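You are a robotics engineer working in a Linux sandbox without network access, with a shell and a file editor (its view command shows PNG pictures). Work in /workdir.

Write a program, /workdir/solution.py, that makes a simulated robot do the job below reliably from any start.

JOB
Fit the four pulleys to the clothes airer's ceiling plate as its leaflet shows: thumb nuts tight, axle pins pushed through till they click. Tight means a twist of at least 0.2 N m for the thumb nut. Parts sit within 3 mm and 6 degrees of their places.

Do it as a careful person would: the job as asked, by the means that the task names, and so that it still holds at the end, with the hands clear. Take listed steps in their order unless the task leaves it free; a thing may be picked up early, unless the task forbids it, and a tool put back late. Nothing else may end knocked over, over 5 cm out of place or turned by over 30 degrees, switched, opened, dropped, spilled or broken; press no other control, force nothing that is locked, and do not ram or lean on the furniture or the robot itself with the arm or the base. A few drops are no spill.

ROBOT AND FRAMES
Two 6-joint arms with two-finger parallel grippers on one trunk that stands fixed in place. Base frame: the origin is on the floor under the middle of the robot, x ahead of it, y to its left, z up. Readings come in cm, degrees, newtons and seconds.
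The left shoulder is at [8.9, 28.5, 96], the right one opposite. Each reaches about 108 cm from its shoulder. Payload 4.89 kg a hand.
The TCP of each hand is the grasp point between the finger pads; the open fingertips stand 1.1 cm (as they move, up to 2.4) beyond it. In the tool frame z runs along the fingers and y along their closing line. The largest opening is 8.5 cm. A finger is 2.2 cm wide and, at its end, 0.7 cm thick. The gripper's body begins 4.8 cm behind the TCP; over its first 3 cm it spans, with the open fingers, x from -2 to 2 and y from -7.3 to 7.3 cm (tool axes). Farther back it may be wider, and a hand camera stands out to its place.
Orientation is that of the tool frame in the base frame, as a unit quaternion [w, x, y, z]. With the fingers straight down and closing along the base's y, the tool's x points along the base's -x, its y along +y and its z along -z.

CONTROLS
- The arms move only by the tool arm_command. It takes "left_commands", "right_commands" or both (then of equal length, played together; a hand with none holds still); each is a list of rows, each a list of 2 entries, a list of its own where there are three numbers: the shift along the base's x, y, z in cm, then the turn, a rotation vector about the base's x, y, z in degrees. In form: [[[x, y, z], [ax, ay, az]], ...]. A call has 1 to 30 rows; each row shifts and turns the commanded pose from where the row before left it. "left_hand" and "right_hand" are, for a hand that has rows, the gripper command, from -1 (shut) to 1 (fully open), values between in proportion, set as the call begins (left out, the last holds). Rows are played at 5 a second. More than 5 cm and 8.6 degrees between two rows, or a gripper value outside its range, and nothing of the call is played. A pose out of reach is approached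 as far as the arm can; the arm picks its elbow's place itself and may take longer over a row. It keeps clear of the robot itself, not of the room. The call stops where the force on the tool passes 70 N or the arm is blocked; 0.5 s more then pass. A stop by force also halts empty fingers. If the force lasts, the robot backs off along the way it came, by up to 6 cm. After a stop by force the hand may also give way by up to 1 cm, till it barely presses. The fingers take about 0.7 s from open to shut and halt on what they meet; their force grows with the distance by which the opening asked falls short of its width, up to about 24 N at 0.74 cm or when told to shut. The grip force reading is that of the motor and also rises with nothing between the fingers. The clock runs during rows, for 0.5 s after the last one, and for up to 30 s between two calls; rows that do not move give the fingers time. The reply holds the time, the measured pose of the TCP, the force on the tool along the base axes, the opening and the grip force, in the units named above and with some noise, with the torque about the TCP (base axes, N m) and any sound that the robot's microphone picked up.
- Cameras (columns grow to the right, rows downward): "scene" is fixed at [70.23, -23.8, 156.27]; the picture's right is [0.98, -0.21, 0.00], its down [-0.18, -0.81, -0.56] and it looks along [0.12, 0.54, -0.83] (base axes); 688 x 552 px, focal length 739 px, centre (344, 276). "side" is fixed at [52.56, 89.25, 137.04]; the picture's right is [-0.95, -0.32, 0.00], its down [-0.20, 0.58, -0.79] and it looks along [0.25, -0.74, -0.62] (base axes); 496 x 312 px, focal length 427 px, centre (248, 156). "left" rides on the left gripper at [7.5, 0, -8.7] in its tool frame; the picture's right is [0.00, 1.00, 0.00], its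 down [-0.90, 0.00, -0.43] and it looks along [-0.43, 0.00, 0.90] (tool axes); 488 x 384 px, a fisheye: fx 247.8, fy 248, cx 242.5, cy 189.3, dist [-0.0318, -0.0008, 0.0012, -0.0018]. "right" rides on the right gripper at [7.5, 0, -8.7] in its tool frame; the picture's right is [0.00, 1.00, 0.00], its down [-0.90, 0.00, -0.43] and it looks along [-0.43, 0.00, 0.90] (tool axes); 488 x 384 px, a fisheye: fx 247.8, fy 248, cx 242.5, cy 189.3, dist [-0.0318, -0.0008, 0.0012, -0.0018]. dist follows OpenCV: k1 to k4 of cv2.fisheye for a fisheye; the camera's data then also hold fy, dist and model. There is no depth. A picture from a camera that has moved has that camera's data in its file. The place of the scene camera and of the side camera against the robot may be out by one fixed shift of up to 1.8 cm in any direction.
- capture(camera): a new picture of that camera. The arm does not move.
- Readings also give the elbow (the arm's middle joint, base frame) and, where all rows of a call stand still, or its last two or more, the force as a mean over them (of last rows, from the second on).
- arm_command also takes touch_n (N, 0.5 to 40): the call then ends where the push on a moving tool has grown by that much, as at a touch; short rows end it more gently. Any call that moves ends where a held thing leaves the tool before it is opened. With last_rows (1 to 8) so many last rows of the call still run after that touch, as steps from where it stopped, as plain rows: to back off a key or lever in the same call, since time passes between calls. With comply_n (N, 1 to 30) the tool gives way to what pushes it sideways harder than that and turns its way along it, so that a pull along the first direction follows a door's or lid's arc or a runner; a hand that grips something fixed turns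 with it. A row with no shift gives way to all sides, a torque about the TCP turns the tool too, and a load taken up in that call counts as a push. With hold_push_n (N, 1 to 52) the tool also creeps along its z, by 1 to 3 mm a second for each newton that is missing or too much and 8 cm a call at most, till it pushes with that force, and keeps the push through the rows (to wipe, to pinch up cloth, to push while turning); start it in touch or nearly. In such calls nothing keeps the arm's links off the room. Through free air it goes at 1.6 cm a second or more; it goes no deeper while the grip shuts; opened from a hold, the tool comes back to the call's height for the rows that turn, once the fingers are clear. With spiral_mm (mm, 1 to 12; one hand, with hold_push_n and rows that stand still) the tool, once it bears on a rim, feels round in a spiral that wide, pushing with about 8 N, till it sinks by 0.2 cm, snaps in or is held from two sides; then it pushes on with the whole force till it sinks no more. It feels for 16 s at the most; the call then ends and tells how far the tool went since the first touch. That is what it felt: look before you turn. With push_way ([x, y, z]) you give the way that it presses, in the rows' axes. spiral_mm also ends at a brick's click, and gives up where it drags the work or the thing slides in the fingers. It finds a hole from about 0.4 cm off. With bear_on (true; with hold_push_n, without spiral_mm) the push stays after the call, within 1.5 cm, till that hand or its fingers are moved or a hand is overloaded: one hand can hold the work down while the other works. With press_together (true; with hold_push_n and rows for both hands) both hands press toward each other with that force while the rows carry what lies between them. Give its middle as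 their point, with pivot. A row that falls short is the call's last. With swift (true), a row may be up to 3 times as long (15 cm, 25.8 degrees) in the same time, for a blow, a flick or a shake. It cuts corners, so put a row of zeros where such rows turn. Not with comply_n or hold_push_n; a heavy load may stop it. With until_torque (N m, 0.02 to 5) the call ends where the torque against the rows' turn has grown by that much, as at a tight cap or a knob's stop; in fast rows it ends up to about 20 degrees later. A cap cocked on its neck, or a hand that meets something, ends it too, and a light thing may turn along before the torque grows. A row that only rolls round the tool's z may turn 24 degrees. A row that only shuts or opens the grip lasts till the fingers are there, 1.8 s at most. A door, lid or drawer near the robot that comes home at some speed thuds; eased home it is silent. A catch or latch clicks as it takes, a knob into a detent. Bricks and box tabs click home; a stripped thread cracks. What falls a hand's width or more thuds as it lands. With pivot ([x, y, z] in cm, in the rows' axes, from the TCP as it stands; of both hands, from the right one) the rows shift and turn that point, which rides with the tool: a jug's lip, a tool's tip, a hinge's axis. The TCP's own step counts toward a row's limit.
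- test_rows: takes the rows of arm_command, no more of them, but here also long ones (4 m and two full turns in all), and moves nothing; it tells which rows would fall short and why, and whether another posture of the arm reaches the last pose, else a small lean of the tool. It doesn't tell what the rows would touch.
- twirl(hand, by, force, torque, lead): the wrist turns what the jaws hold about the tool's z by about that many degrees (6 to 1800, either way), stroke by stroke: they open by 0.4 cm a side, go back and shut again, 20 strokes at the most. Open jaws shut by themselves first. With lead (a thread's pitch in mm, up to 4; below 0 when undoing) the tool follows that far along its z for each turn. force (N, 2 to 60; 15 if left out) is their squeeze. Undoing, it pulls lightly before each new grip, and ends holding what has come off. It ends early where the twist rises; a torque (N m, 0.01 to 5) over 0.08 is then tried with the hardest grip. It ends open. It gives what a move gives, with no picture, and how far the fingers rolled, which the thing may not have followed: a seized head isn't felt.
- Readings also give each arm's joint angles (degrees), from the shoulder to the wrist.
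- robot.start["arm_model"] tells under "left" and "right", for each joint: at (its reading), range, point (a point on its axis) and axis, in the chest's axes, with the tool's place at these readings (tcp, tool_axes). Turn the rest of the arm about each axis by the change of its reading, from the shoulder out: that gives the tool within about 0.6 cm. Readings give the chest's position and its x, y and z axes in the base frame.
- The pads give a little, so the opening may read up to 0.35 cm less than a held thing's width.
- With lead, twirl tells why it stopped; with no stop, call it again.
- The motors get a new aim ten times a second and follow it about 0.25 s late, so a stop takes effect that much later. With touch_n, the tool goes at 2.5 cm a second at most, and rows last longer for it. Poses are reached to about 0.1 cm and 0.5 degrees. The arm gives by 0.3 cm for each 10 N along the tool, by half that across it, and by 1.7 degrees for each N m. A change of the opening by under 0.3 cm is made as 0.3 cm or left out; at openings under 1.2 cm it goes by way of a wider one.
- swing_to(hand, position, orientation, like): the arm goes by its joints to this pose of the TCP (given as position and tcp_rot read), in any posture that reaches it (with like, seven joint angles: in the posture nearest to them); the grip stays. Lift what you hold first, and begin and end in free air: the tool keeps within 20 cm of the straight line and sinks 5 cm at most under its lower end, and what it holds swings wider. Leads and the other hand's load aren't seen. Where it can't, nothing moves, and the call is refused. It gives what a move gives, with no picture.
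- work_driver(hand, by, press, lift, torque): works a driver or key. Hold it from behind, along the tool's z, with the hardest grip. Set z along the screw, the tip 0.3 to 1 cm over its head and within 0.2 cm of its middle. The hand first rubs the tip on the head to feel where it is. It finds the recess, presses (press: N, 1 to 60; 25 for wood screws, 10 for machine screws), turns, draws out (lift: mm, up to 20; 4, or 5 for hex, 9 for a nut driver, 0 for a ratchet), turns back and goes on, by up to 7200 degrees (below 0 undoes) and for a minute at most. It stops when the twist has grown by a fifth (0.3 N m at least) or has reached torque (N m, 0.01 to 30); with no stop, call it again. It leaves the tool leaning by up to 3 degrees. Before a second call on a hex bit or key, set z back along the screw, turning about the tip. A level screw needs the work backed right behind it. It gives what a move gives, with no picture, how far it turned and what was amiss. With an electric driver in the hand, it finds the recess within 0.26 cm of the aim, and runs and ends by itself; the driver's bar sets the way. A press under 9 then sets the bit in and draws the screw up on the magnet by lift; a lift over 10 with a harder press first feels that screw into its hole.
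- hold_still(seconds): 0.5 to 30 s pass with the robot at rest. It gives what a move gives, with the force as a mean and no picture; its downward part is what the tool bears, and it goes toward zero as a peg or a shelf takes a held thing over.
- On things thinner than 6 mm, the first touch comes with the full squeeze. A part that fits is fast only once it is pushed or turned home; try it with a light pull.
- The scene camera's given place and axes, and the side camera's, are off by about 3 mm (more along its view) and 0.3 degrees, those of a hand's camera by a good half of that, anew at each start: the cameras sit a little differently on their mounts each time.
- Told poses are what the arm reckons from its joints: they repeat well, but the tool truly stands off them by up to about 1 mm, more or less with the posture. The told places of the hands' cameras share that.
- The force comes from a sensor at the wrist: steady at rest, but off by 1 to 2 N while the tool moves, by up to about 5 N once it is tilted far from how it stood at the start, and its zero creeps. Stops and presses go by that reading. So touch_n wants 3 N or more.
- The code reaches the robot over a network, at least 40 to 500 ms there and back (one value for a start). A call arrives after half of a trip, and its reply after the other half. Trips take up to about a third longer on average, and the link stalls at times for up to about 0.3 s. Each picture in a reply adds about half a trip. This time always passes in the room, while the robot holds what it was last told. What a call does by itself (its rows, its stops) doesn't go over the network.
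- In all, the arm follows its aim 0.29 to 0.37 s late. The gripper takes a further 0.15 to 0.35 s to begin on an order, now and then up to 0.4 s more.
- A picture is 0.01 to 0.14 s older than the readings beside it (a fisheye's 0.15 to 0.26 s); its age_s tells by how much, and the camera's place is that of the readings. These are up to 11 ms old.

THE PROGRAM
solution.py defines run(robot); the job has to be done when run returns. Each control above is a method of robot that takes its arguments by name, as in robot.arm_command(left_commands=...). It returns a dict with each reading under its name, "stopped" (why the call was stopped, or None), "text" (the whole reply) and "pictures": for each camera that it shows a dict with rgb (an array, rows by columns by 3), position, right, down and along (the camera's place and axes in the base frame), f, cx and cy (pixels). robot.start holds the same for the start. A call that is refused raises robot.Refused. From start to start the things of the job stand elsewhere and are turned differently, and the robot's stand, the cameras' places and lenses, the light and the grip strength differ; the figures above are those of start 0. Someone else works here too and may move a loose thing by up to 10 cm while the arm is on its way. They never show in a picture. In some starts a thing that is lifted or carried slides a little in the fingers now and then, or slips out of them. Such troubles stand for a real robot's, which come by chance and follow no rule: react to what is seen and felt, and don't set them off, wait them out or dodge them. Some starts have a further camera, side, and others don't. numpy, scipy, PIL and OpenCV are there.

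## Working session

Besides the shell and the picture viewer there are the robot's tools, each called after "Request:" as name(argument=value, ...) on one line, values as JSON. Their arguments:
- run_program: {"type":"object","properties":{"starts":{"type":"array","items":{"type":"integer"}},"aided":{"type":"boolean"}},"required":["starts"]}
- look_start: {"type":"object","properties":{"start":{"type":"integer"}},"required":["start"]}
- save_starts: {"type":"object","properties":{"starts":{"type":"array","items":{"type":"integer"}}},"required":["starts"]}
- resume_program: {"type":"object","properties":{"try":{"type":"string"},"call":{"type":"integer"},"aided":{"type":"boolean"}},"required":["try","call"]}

Start 0 reads:
time: 0.0
left_position: [55.02, 38.82, 102.53]
left_tcp_rot: [0.0, 0.0, 1.0, 0.0]
left_ft_force: [0.0, 0.0, 0.0]
left_ft_torque: [0.0, 0.0, 0.0]
left_width: 8.53
left_grasp_force: 0.0
left_joint angles: [-12.1, -0.2, 0.0, 107.7, 107.5, 90.0, -12.1]
left_elbow: [6.01, 41.31, 138.51]
right_position: [56.04, 0.35, 103.82]
right_tcp_rot: [0.0, 0.0, 1.0, 0.0]
right_ft_force: [0.0, 0.0, 0.0]
right_ft_torque: [0.0, 0.0, 0.0]
right_width: 8.53
right_grasp_force: 0.0
right_joint angles: [28.5, 21.6, 0.0, 79.4, 101.0, 90.0, 28.5]
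right_elbow: [19.39, -33.91, 135.5]
chest position: [0.01, 0.0, 95.99]
chest axes: [[1.0, -0.0004, 0.0], [0.0004, 1.0, 0.0], [0.0, 0.0, 1.0]]
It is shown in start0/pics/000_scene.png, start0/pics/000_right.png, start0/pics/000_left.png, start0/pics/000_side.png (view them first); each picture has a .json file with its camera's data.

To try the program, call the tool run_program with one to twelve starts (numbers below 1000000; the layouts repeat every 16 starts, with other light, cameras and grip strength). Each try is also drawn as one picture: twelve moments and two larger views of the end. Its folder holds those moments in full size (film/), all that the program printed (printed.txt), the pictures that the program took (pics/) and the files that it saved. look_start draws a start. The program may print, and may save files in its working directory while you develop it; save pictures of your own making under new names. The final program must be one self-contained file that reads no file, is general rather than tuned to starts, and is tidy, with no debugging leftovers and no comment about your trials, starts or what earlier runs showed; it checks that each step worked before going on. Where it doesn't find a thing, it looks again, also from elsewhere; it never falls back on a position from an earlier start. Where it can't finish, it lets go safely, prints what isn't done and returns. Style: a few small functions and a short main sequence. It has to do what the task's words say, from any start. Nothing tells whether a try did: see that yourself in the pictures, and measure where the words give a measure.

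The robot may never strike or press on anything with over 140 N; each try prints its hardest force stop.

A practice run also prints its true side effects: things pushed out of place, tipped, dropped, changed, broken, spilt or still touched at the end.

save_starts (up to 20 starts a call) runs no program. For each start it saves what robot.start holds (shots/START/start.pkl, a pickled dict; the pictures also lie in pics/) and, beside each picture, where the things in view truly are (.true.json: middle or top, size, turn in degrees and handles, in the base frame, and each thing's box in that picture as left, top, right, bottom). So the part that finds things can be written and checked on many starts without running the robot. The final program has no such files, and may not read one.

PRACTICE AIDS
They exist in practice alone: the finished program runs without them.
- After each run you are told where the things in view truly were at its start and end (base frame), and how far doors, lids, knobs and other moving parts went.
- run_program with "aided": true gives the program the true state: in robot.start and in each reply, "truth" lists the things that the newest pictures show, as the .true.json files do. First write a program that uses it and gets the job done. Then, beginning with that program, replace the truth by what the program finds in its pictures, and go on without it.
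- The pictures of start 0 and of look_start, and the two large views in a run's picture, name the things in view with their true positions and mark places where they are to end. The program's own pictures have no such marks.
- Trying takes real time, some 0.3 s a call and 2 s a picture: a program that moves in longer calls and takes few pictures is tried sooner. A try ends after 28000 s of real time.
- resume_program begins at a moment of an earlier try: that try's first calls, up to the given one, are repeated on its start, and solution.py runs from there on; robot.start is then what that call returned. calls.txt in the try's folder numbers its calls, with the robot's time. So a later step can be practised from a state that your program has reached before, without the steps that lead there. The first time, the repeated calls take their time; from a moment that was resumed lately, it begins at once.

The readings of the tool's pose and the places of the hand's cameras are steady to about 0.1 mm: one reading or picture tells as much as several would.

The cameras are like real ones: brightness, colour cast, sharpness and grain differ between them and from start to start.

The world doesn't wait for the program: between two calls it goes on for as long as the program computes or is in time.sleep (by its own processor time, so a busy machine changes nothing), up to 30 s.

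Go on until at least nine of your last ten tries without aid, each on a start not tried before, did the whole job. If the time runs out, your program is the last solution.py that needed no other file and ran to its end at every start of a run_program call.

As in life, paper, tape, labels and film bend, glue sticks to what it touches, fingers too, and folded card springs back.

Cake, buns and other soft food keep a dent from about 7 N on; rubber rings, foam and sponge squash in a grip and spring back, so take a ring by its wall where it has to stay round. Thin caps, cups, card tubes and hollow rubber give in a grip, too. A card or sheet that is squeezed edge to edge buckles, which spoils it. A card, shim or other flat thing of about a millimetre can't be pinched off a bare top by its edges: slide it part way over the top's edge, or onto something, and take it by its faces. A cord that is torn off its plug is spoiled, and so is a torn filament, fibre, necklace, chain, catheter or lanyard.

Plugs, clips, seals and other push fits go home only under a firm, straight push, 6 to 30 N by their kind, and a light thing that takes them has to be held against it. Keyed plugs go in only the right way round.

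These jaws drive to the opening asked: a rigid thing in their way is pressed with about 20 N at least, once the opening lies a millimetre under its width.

```bash
cd /workdir; ls -laR . | head -50; for f in start0/pics/*.json; do echo $f; cat $f; echo; done; nproc; free -g; python3 -c "import cv2,scipy,numpy;print(cv2.__version__,scipy.__version__,numpy.__version__)"
```

```text
.:
total 16
drwxr-xr-x  4 agent agent 4096 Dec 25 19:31 .
drwxr-xr-x 22 root  root  4096 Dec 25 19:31 ..
drwxr-xr-x  2 agent agent 4096 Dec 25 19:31 pics
drwxr-xr-x  3 agent agent 4096 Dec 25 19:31 start0

./pics:
total 8
drwxr-xr-x 2 agent agent 4096 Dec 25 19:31 .
drwxr-xr-x 4 agent agent 4096 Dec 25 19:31 ..

./start0:
total 12
drwxr-xr-x 3 agent agent 4096 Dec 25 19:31 .
drwxr-xr-x 4 agent agent 4096 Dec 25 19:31 ..
drwxr-xr-x 2 agent agent 4096 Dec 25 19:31 pics

./start0/pics:
total 1428
drwxr-xr-x 2 agent agent   4096 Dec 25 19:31 .
drwxr-xr-x 3 agent agent   4096 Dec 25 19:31 ..
-rw-r--r-- 1 agent agent    270 Jan  1  1970 000_left.json
-rw-r--r-- 1 agent agent 291932 Jan  1  1970 000_left.png
-rw-r--r-- 1 agent agent    270 Jan  1  1970 000_right.json
-rw-r--r-- 1 agent agent 280065 Jan  1  1970 000_right.png
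-rw-r--r-- 1 agent agent    195 Jan  1  1970 000_scene.json
-rw-r--r-- 1 agent agent 593283 Jan  1  1970 000_scene.png
-rw-r--r-- 1 agent agent    195 Jan  1  1970 000_side.json
-rw-r--r-- 1 agent agent 262951 Jan  1  1970 000_side.png
start0/pics/000_left.json
{"position": [47.59, 38.83, 111.27], "right": [0.0003, 1.0, 0.0002], "down": [0.9023, -0.0003, 0.431], "along": [0.431, -0.0001, -0.9023], "f": 247.8, "cx": 242.5, "cy": 189.3, "fy": 248.0, "dist": [-0.0318, -0.0008, 0.0012, -0.0018], "model": "fisheye", "age_s": 0.178}
start0/pics/000_right.json
{"position": [48.54, 0.35, 112.63], "right": [0.0002, 1.0, 0.0007], "down": [0.9022, -0.0005, 0.4313], "along": [0.4313, 0.0005, -0.9022], "f": 247.8, "cx": 242.5, "cy": 189.3, "fy": 248.0, "dist": [-0.0318, -0.0008, 0.0012, -0.0018], "model": "fisheye", "age_s": 0.226}
start0/pics/000_scene.json
{"position": [70.23, -23.8, 156.27], "right": [0.9775, -0.2107, 0.0], "down": [-0.1751, -0.8125, -0.556], "along": [0.1172, 0.5435, -0.8312], "f": 738.6, "cx": 344.0, "cy": 276.0, "age_s": 0.089}
start0/pics/000_side.json
{"position": [52.56, 89.25, 137.04], "right": [-0.9464, -0.323, 0.0], "down": [-0.1993, 0.5838, -0.787], "along": [0.2542, -0.7449, -0.6169], "f": 427.4, "cx": 248.0, "cy": 156.0, "age_s": 0.089}
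2
               total        used        free      shared  buff/cache   available
Mem:               3           0           3           0           0           3
Swap:              0           0           0
4.12.0 1.16.1 2.3.5
```

View /workdir/start0/pics/000_scene.png

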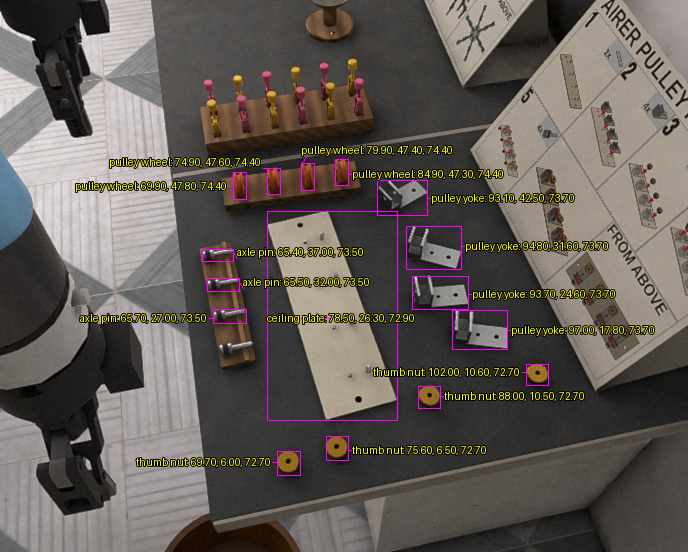

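View /workdir/start0/pics/000_right.png

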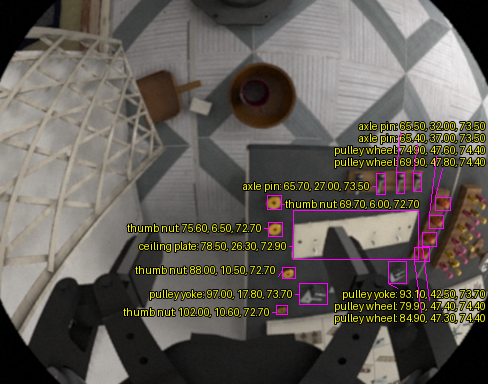

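View /workdir/start0/pics/000_left.png

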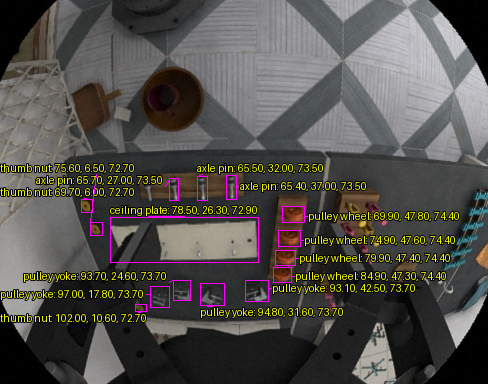

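View /workdir/start0/pics/000_side.png

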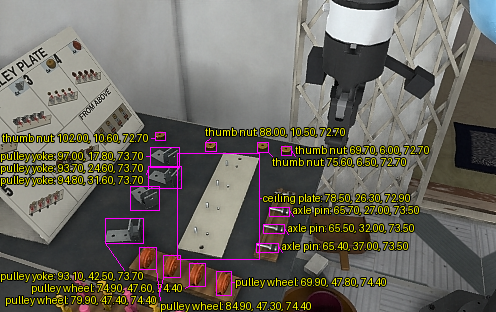

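Request:
save_starts(starts=[0,1,2,3,4,5,6,7,8,9,10,11,12,13,14,15])

```text
shots/0: start.pkl, pics/000_scene.true.json, pics/000_right.true.json, pics/000_left.true.json, pics/000_side.true.json
shots/1: start.pkl, pics/000_scene.true.json, pics/000_right.true.json, pics/000_left.true.json, pics/000_side.true.json
shots/2: start.pkl, pics/000_scene.true.json, pics/000_right.true.json, pics/000_left.true.json, pics/000_side.true.json
shots/3: start.pkl, pics/000_scene.true.json, pics/000_right.true.json, pics/000_left.true.json, pics/000_side.true.json
shots/4: start.pkl, pics/000_scene.true.json, pics/000_right.true.json, pics/000_left.true.json, pics/000_side.true.json
shots/5: start.pkl, pics/000_scene.true.json, pics/000_right.true.json, pics/000_left.true.json, pics/000_side.true.json
shots/6: start.pkl, pics/000_scene.true.json, pics/000_right.true.json, pics/000_left.true.json, pics/000_side.true.json
shots/7: start.pkl, pics/000_scene.true.json, pics/000_right.true.json, pics/000_left.true.json, pics/000_side.true.json
shots/8: start.pkl, pics/000_scene.true.json, pics/000_right.true.json, pics/000_left.true.json, pics/000_side.true.json
shots/9: start.pkl, pics/000_scene.true.json, pics/000_right.true.json, pics/000_left.true.json, pics/000_side.true.json
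shots/10: start.pkl, pics/000_scene.true.json, pics/000_right.true.json, pics/000_left.true.json, pics/000_side.true.json
shots/11: start.pkl, pics/000_scene.true.json, pics/000_right.true.json, pics/000_left.true.json, pics/000_side.true.json
shots/12: start.pkl, pics/000_scene.true.json, pics/000_right.true.json, pics/000_left.true.json, pics/000_side.true.json
shots/13: start.pkl, pics/000_scene.true.json, pics/000_right.true.json, pics/000_left.true.json, pics/000_side.true.json
shots/14: start.pkl, pics/000_scene.true.json, pics/000_right.true.json, pics/000_left.true.json, pics/000_side.true.json
shots/15: start.pkl, pics/000_scene.true.json, pics/000_right.true.json, pics/000_left.true.json, pics/000_side.true.json
```

```bash
cd /workdir; ls shots/0 shots/0/pics; cat shots/0/pics/000_scene.true.json; echo; python3 -c "
import pickle
d=pickle.load(open('shots/0/start.pkl','rb'))
for k,v in d.items():
    if k=='pictures':
        for c,p in v.items(): print(c,{a:(b if a!='rgb' else b.shape) for a,b in p.items()})
    else: print(k,repr(v))
"
```

```text
shots/0:
pics
start.pkl

shots/0/pics:
000_left.json
000_left.png
000_left.true.json
000_right.json
000_right.png
000_right.true.json
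000_scene.json
000_scene.png
000_scene.true.json
000_side.json
000_side.png
000_side.true.json
{"time_s": 0.0, "things": [{"name": "ceiling plate", "centre": [78.5, 26.3, 72.9], "size": [31.0, 9.0, 1.9], "yaw": -86.0, "tilt": 0, "foot_top_z": [72.0, 73.9], "box": [267, 211, 397, 420]}, {"name": "pulley yoke", "centre": [93.1, 42.5, 73.7], "size": [3.0, 3.4, 7.0], "yaw": -67.0, "tilt": 90, "foot_top_z": [72.0, 75.4], "box": [377, 180, 427, 215]}, {"name": "pulley wheel", "centre": [69.9, 47.8, 74.4], "size": [3.7, 3.7, 1.3], "yaw": -92.0, "tilt": 90, "foot_top_z": [72.5, 76.2], "box": [233, 172, 246, 199]}, {"name": "pulley yoke", "centre": [94.8, 31.6, 73.7], "size": [3.0, 3.4, 7.0], "yaw": -120.0, "tilt": 90, "foot_top_z": [72.0, 75.4], "box": [406, 226, 461, 269]}, {"name": "pulley wheel", "centre": [74.9, 47.6, 74.4], "size": [3.7, 3.7, 1.3], "yaw": -92.0, "tilt": 90, "foot_top_z": [72.5, 76.2], "box": [267, 168, 280, 194]}, {"name": "pulley yoke", "centre": [93.7, 24.6, 73.7], "size": [3.0, 3.4, 7.0], "yaw": -96.0, "tilt": 90, "foot_top_z": [72.0, 75.4], "box": [412, 276, 468, 309]}, {"name": "pulley wheel", "centre": [79.9, 47.4, 74.4], "size": [3.7, 3.7, 1.3], "yaw": -92.0, "tilt": 90, "foot_top_z": [72.5, 76.2], "box": [301, 163, 314, 190]}, {"name": "pulley yoke", "centre": [97.0, 17.8, 73.7], "size": [3.0, 3.4, 7.0], "yaw": -110.0, "tilt": 90, "foot_top_z": [72.0, 75.4], "box": [452, 310, 507, 349]}, {"name": "pulley wheel", "centre": [84.9, 47.3, 74.4], "size": [3.7, 3.7, 1.3], "yaw": -92.0, "tilt": 90, "foot_top_z": [72.5, 76.2], "box": [335, 159, 348, 185]}, {"name": "thumb nut", "centre": [88.0, 10.5, 72.7], "size": [2.6, 2.6, 1.4], "yaw": 164.0, "tilt": 0, "foot_top_z": [72.0, 73.4], "box": [418, 386, 440, 408]}, {"name": "axle pin", "centre": [65.4, 37.0,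 73.5], "size": [1.4, 1.4, 4.2], "yaw": -88.0, "tilt": 90, "foot_top_z": [72.8, 74.2], "box": [202, 249, 233, 261]}, {"name": "thumb nut", "centre": [102.0, 10.6, 72.7], "size": [2.6, 2.6, 1.4], "yaw": -117.0, "tilt": 0, "foot_top_z": [72.0, 73.4], "box": [526, 364, 548, 385]}, {"name": "axle pin", "centre": [65.5, 32.0, 73.5], "size": [1.4, 1.4, 4.2], "yaw": -88.0, "tilt": 90, "foot_top_z": [72.8, 74.2], "box": [207, 278, 239, 291]}, {"name": "thumb nut", "centre": [69.7, 6.0, 72.7], "size": [2.6, 2.6, 1.4], "yaw": -36.0, "tilt": 0, "foot_top_z": [72.0, 73.4], "box": [277, 451, 300, 475]}, {"name": "axle pin", "centre": [65.7, 27.0, 73.5], "size": [1.4, 1.4, 4.2], "yaw": -88.0, "tilt": 90, "foot_top_z": [72.8, 74.2], "box": [213, 309, 246, 323]}, {"name": "thumb nut", "centre": [75.6, 6.5, 72.7], "size": [2.6, 2.6, 1.4], "yaw": 133.0, "tilt": 0, "foot_top_z": [72.0, 73.4], "box": [326, 436, 348, 460]}]}
stopped None
text 'time: 0.0\nleft_position: [55.02, 38.82, 102.53]\nleft_tcp_rot: [0.0, 0.0, 1.0, 0.0]\nleft_ft_force: [0.0, 0.0, 0.0]\nleft_ft_torque: [0.0, 0.0, 0.0]\nleft_width: 8.53\nleft_grasp_force: 0.0\nleft_joint angles: [-12.1, -0.2, 0.0, 107.7, 107.5, 90.0, -12.1]\nleft_elbow: [6.01, 41.31, 138.51]\nright_position: [56.04, 0.35, 103.82]\nright_tcp_rot: [0.0, 0.0, 1.0, 0.0]\nright_ft_force: [0.0, 0.0, 0.0]\nright_ft_torque: [0.0, 0.0, 0.0]\nright_width: 8.53\nright_grasp_force: 0.0\nright_joint angles: [28.5, 21.6, 0.0, 79.4, 101.0, 90.0, 28.5]\nright_elbow: [19.39, -33.91, 135.5]\nchest position: [0.01, 0.0, 95.99]\nchest axes: [[1.0, -0.0004, 0.0], [0.0004, 1.0, 0.0], [0.0, 0.0, 1.0]]'
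time 0.0
left_position [55.02, 38.82, 102.53]
left_tcp_rot [0.0, 0.0, 1.0, 0.0]
left_ft_force [0.0, 0.0, 0.0]
left_ft_torque [0.0, 0.0, 0.0]
left_width 8.53
left_grasp_force 0.0
left_joint angles [-12.1, -0.2, 0.0, 107.7, 107.5, 90.0, -12.1]
left_elbow [6.01, 41.31, 138.51]
right_position [56.04, 0.35, 103.82]
right_tcp_rot [0.0, 0.0, 1.0, 0.0]
right_ft_force [0.0, 0.0, 0.0]
right_ft_torque [0.0, 0.0, 0.0]
right_width 8.53
right_grasp_force 0.0
right_joint angles [28.5, 21.6, 0.0, 79.4, 101.0, 90.0, 28.5]
right_elbow [19.39, -33.91, 135.5]
chest position [0.01, 0.0, 95.99]
chest axes [[1.0, -0.0004, 0.0], [0.0004, 1.0, 0.0], [0.0, 0.0, 1.0]]
scene {'position': array([ 70.23, -23.8 , 156.27]), 'right': array([ 0.9775, -0.2107,  0.    ]), 'down': array([-0.1751, -0.8125, -0.556 ]), 'along': array([ 0.1172,  0.5435, -0.8312]), 'f': 738.6, 'cx': 344.0, 'cy': 276.0, 'age_s': 0.089, 'rgb': (552, 688, 3)}
right {'position': array([ 48.54,   0.35, 112.63]), 'right': array([2.e-04, 1.e+00, 7.e-04]), 'down': array([ 9.022e-01, -5.000e-04,  4.313e-01]), 'along': array([ 4.313e-01,  5.000e-04, -9.022e-01]), 'f': 247.8, 'cx': 242.5, 'cy': 189.3, 'fy': 248.0, 'dist': array([-0.0318, -0.0008,  0.0012, -0.0018]), 'model': 'fisheye', 'age_s': 0.226, 'rgb': (384, 488, 3)}
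left {'position': array([ 47.59,  38.83, 111.27]), 'right': array([3.e-04, 1.e+00, 2.e-04]), 'down': array([ 9.023e-01, -3.000e-04,  4.310e-01]), 'along': array([ 4.310e-01, -1.000e-04, -9.023e-01]), 'f': 247.8, 'cx': 242.5, 'cy': 189.3, 'fy': 248.0, 'dist': array([-0.0318, -0.0008,  0.0012, -0.0018]), 'model': 'fisheye', 'age_s': 0.178, 'rgb': (384, 488, 3)}
side {'position': array([ 52.56,  89.25, 137.04]), 'right': array([-0.9464, -0.323 ,  0.    ]), 'down': array([-0.1993,  0.5838, -0.787 ]), 'along': array([ 0.2542, -0.7449, -0.6169]), 'f': 427.4, 'cx': 248.0, 'cy': 156.0, 'age_s': 0.089, 'rgb': (312, 496, 3)}
arm_model {'left': {'at': [-12.13, -0.17, 0.0, 107.65, 107.47, 90.0, -12.13], 'range': [[-170.0, 170.0], [-95.0, 112.0], [0.0, 0.0], [2.0, 164.0], [-66.0, 273.0], [-170.0, 170.0], [-175.0, 175.0]], 'point': [[6.0, 42.0, 0.0], [8.9, 28.51, 0.0], [8.9, 28.51, 0.0], [6.02, 41.29, 42.5], [42.58, 49.14, 30.72], [45.25, 36.73, 30.72], [55.02, 38.83, 20.72]], 'axis': [[0.0, 0.0, -1.0], [-0.2101, 0.9777, 0.0], [0.0, 0.0, 0.0], [-0.2101, 0.9777, 0.0], [0.2101, -0.9777, 0.0], [0.9777, 0.2101, -0.0003], [0.0003, 0.0, 1.0]], 'slides': [False, False, False, False, False, False, False], 'tcp': [55.01, 38.83, 6.51], 'tool_axes': [[-1.0, 0.0001, 0.0003], [0.0001, 1.0, 0.0], [-0.0003, 0.0, -1.0]]}, 'right': {'at': [28.45, 21.64, 0.0, 79.35, 101.02, 89.98, 28.46], 'range': [[-170.0, 170.0], [-95.0, 112.0], [0.0, 0.0], [2.0, 164.0], [-66.0, 273.0], [-170.0, 170.0], [-175.0, 175.0]], 'point': [[6.0, -42.0, 0.0], [-0.57, -29.87, 0.0], [-0.57, -29.87, 0.0], [19.45, -33.92, 39.5], [53.28, -15.58, 32.03], [47.23, -4.42, 32.03], [56.02, 0.35, 22.03]], 'axis': [[0.0, 0.0, 1.0], [-0.4764, 0.8792, 0.0], [0.0, 0.0, 0.0], [-0.4764, 0.8792, 0.0], [0.4764, -0.8792, 0.0], [-0.8792, -0.4764, -0.0004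], [0.0002, 0.0006, -1.0]], 'slides': [False, False, False, False, False, False, False], 'tcp': [56.03, 0.36, 7.83], 'tool_axes': [[-1.0, 0.0001, -0.0002], [0.0001, 1.0, 0.0006], [0.0002, 0.0006, -1.0]]}}
```

```bash
cd /workdir; mkdir -p dev v; python3 -c "
import pickle,cv2,numpy as np
ims=[]
for s in range(16):
    d=pickle.load(open(f'shots/{s}/start.pkl','rb'))
    p=d['pictures']
    print(s,list(p),p['scene']['rgb'].shape,p['scene']['position'],p['scene']['along'],p['scene']['f'],p['left']['f'],p['left']['rgb'].shape,d['left_position'],d['right_position'],d['chest position'])
    im=cv2.resize(p['scene']['rgb'][:,:,::-1],(688,552));cv2.putText(im,str(s),(10,40),0,1.3,(0,255,255),3)
    ims.append(im)
for k in range(4):
    cv2.imwrite(f'v/m{k}.png',np.vstack([np.hstack(ims[4*k:4*k+2]),np.hstack(ims[4*k+2:4*k+4])]))
"
```

```text
0 ['scene', 'right', 'left', 'side'] (552, 688, 3) [ 70.23 -23.8  156.27] [ 0.1172  0.5435 -0.8312] 738.6 247.8 (384, 488, 3) [55.02, 38.82, 102.53] [56.04, 0.35, 103.82] [0.01, 0.0, 95.99]
1 ['scene', 'right', 'left', 'side'] (552, 688, 3) [114.78  74.34 137.55] [-0.4435 -0.5944 -0.6708] 585.7 247.8 (384, 488, 3) [62.64, 43.19, 95.47] [55.37, -8.57, 98.11] [-0.02, -0.0, 96.01]
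2 ['scene', 'right', 'left', 'side'] (552, 688, 3) [ 63.46  80.75 140.28] [ 0.1293 -0.7427 -0.6571] 642.2 247.8 (384, 488, 3) [52.73, 32.91, 103.16] [55.69, -6.42, 103.66] [0.0, -0.01, 95.99]
3 ['scene', 'right', 'left', 'side'] (552, 688, 3) [ 68.38  84.85 128.19] [ 0.1909 -0.8265 -0.5296] 720.6 247.8 (384, 488, 3) [55.55, 42.98, 95.57] [61.26, -13.36, 101.36] [0.0, -0.0, 95.99]
4 ['scene', 'right', 'left', 'side'] (552, 688, 3) [ 26.16 -17.58 150.93] [ 0.4867  0.4916 -0.7222] 723.5 247.8 (384, 488, 3) [58.93, 50.44, 102.21] [64.5, -11.71, 99.15] [0.01, 0.0, 96.01]
5 ['scene', 'right', 'left', 'side'] (552, 688, 3) [ 67.47  85.43 138.69] [ 0.0936 -0.7731 -0.6273] 625.4 247.8 (384, 488, 3) [62.88, 42.9, 104.51] [55.46, -8.2, 100.28] [0.0, -0.0, 95.98]
6 ['scene', 'right', 'left', 'side'] (552, 688, 3) [ 38.19  85.86 131.15] [ 0.4088 -0.7167 -0.565 ] 635.9 247.8 (384, 488, 3) [53.71, 49.96, 106.25] [55.74, -5.88, 102.79] [0.0, 0.0, 96.01]
7 ['scene', 'right', 'left', 'side'] (552, 688, 3) [ 29.68  91.08 178.58] [ 0.4007 -0.49   -0.7742] 758.3 247.8 (384, 488, 3) [38.76, 46.02, 100.76] [55.95, 3.39, 100.1] [-0.01, 0.0, 95.98]
8 ['scene', 'right', 'left', 'side'] (552, 688, 3) [ 97.88  72.88 142.01] [-0.3575 -0.6346 -0.6852] 603.8 247.8 (384, 488, 3) [56.92, 49.05, 97.83] [55.27, -9.34, 103.06] [-0.01, -0.01, 96.0]
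9 ['scene', 'right', 'left', 'side'] (552, 688, 3) [ 13.57 100.46 151.8 ] [ 0.4649 -0.6753 -0.5726] 758.3 247.8 (384, 488, 3) [58.86, 43.0, 102.32] [64.11, -8.06, 100.58] [0.01, 0.0, 96.0]
10 ['scene', 'right', 'left', 'side'] (552, 688, 3) [ 88.55 -38.18 149.6 ] [-0.2181  0.6335 -0.7424] 689.7 247.8 (384, 488, 3) [62.39, 41.27, 101.58] [55.17, -9.86, 103.08] [0.03, -0.01, 96.0]
11 ['scene', 'right', 'left', 'side'] (552, 688, 3) [127.9   39.07 145.49] [-0.6642 -0.1624 -0.7297] 613.2 247.8 (384, 488, 3) [47.14, 44.27, 97.2] [55.61, -7.15, 104.7] [-0.01, 0.02, 95.99]
12 ['scene', 'right', 'left', 'side'] (552, 688, 3) [ 36.39  77.72 136.59] [ 0.3818 -0.6777 -0.6285] 704.4 247.8 (384, 488, 3) [45.74, 39.85, 105.55] [55.46, -8.31, 99.55] [0.0, -0.0, 96.02]
13 ['scene', 'right', 'left', 'side'] (552, 688, 3) [ 62.39  65.33 152.1 ] [ 0.1999 -0.5295 -0.8244] 747.7 247.8 (384, 488, 3) [54.15, 41.14, 102.88] [53.72, -15.98, 99.42] [0.01, 0.01, 96.01]
14 ['scene', 'right', 'left', 'side'] (552, 688, 3) [ 52.03  88.74 135.98] [ 0.2037 -0.7569 -0.621 ] 578.9 247.8 (384, 488, 3) [52.65, 45.22, 97.84] [64.08, -8.65, 96.71] [-0.0, -0.0, 96.0]
15 ['scene', 'right', 'left', 'side'] (552, 688, 3) [ 53.69  87.37 139.17] [ 0.2161 -0.7314 -0.6468] 636.0 247.8 (384, 488, 3) [51.56, 46.37, 102.24] [55.94, -3.52, 99.81] [-0.01, -0.0, 96.0]
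```

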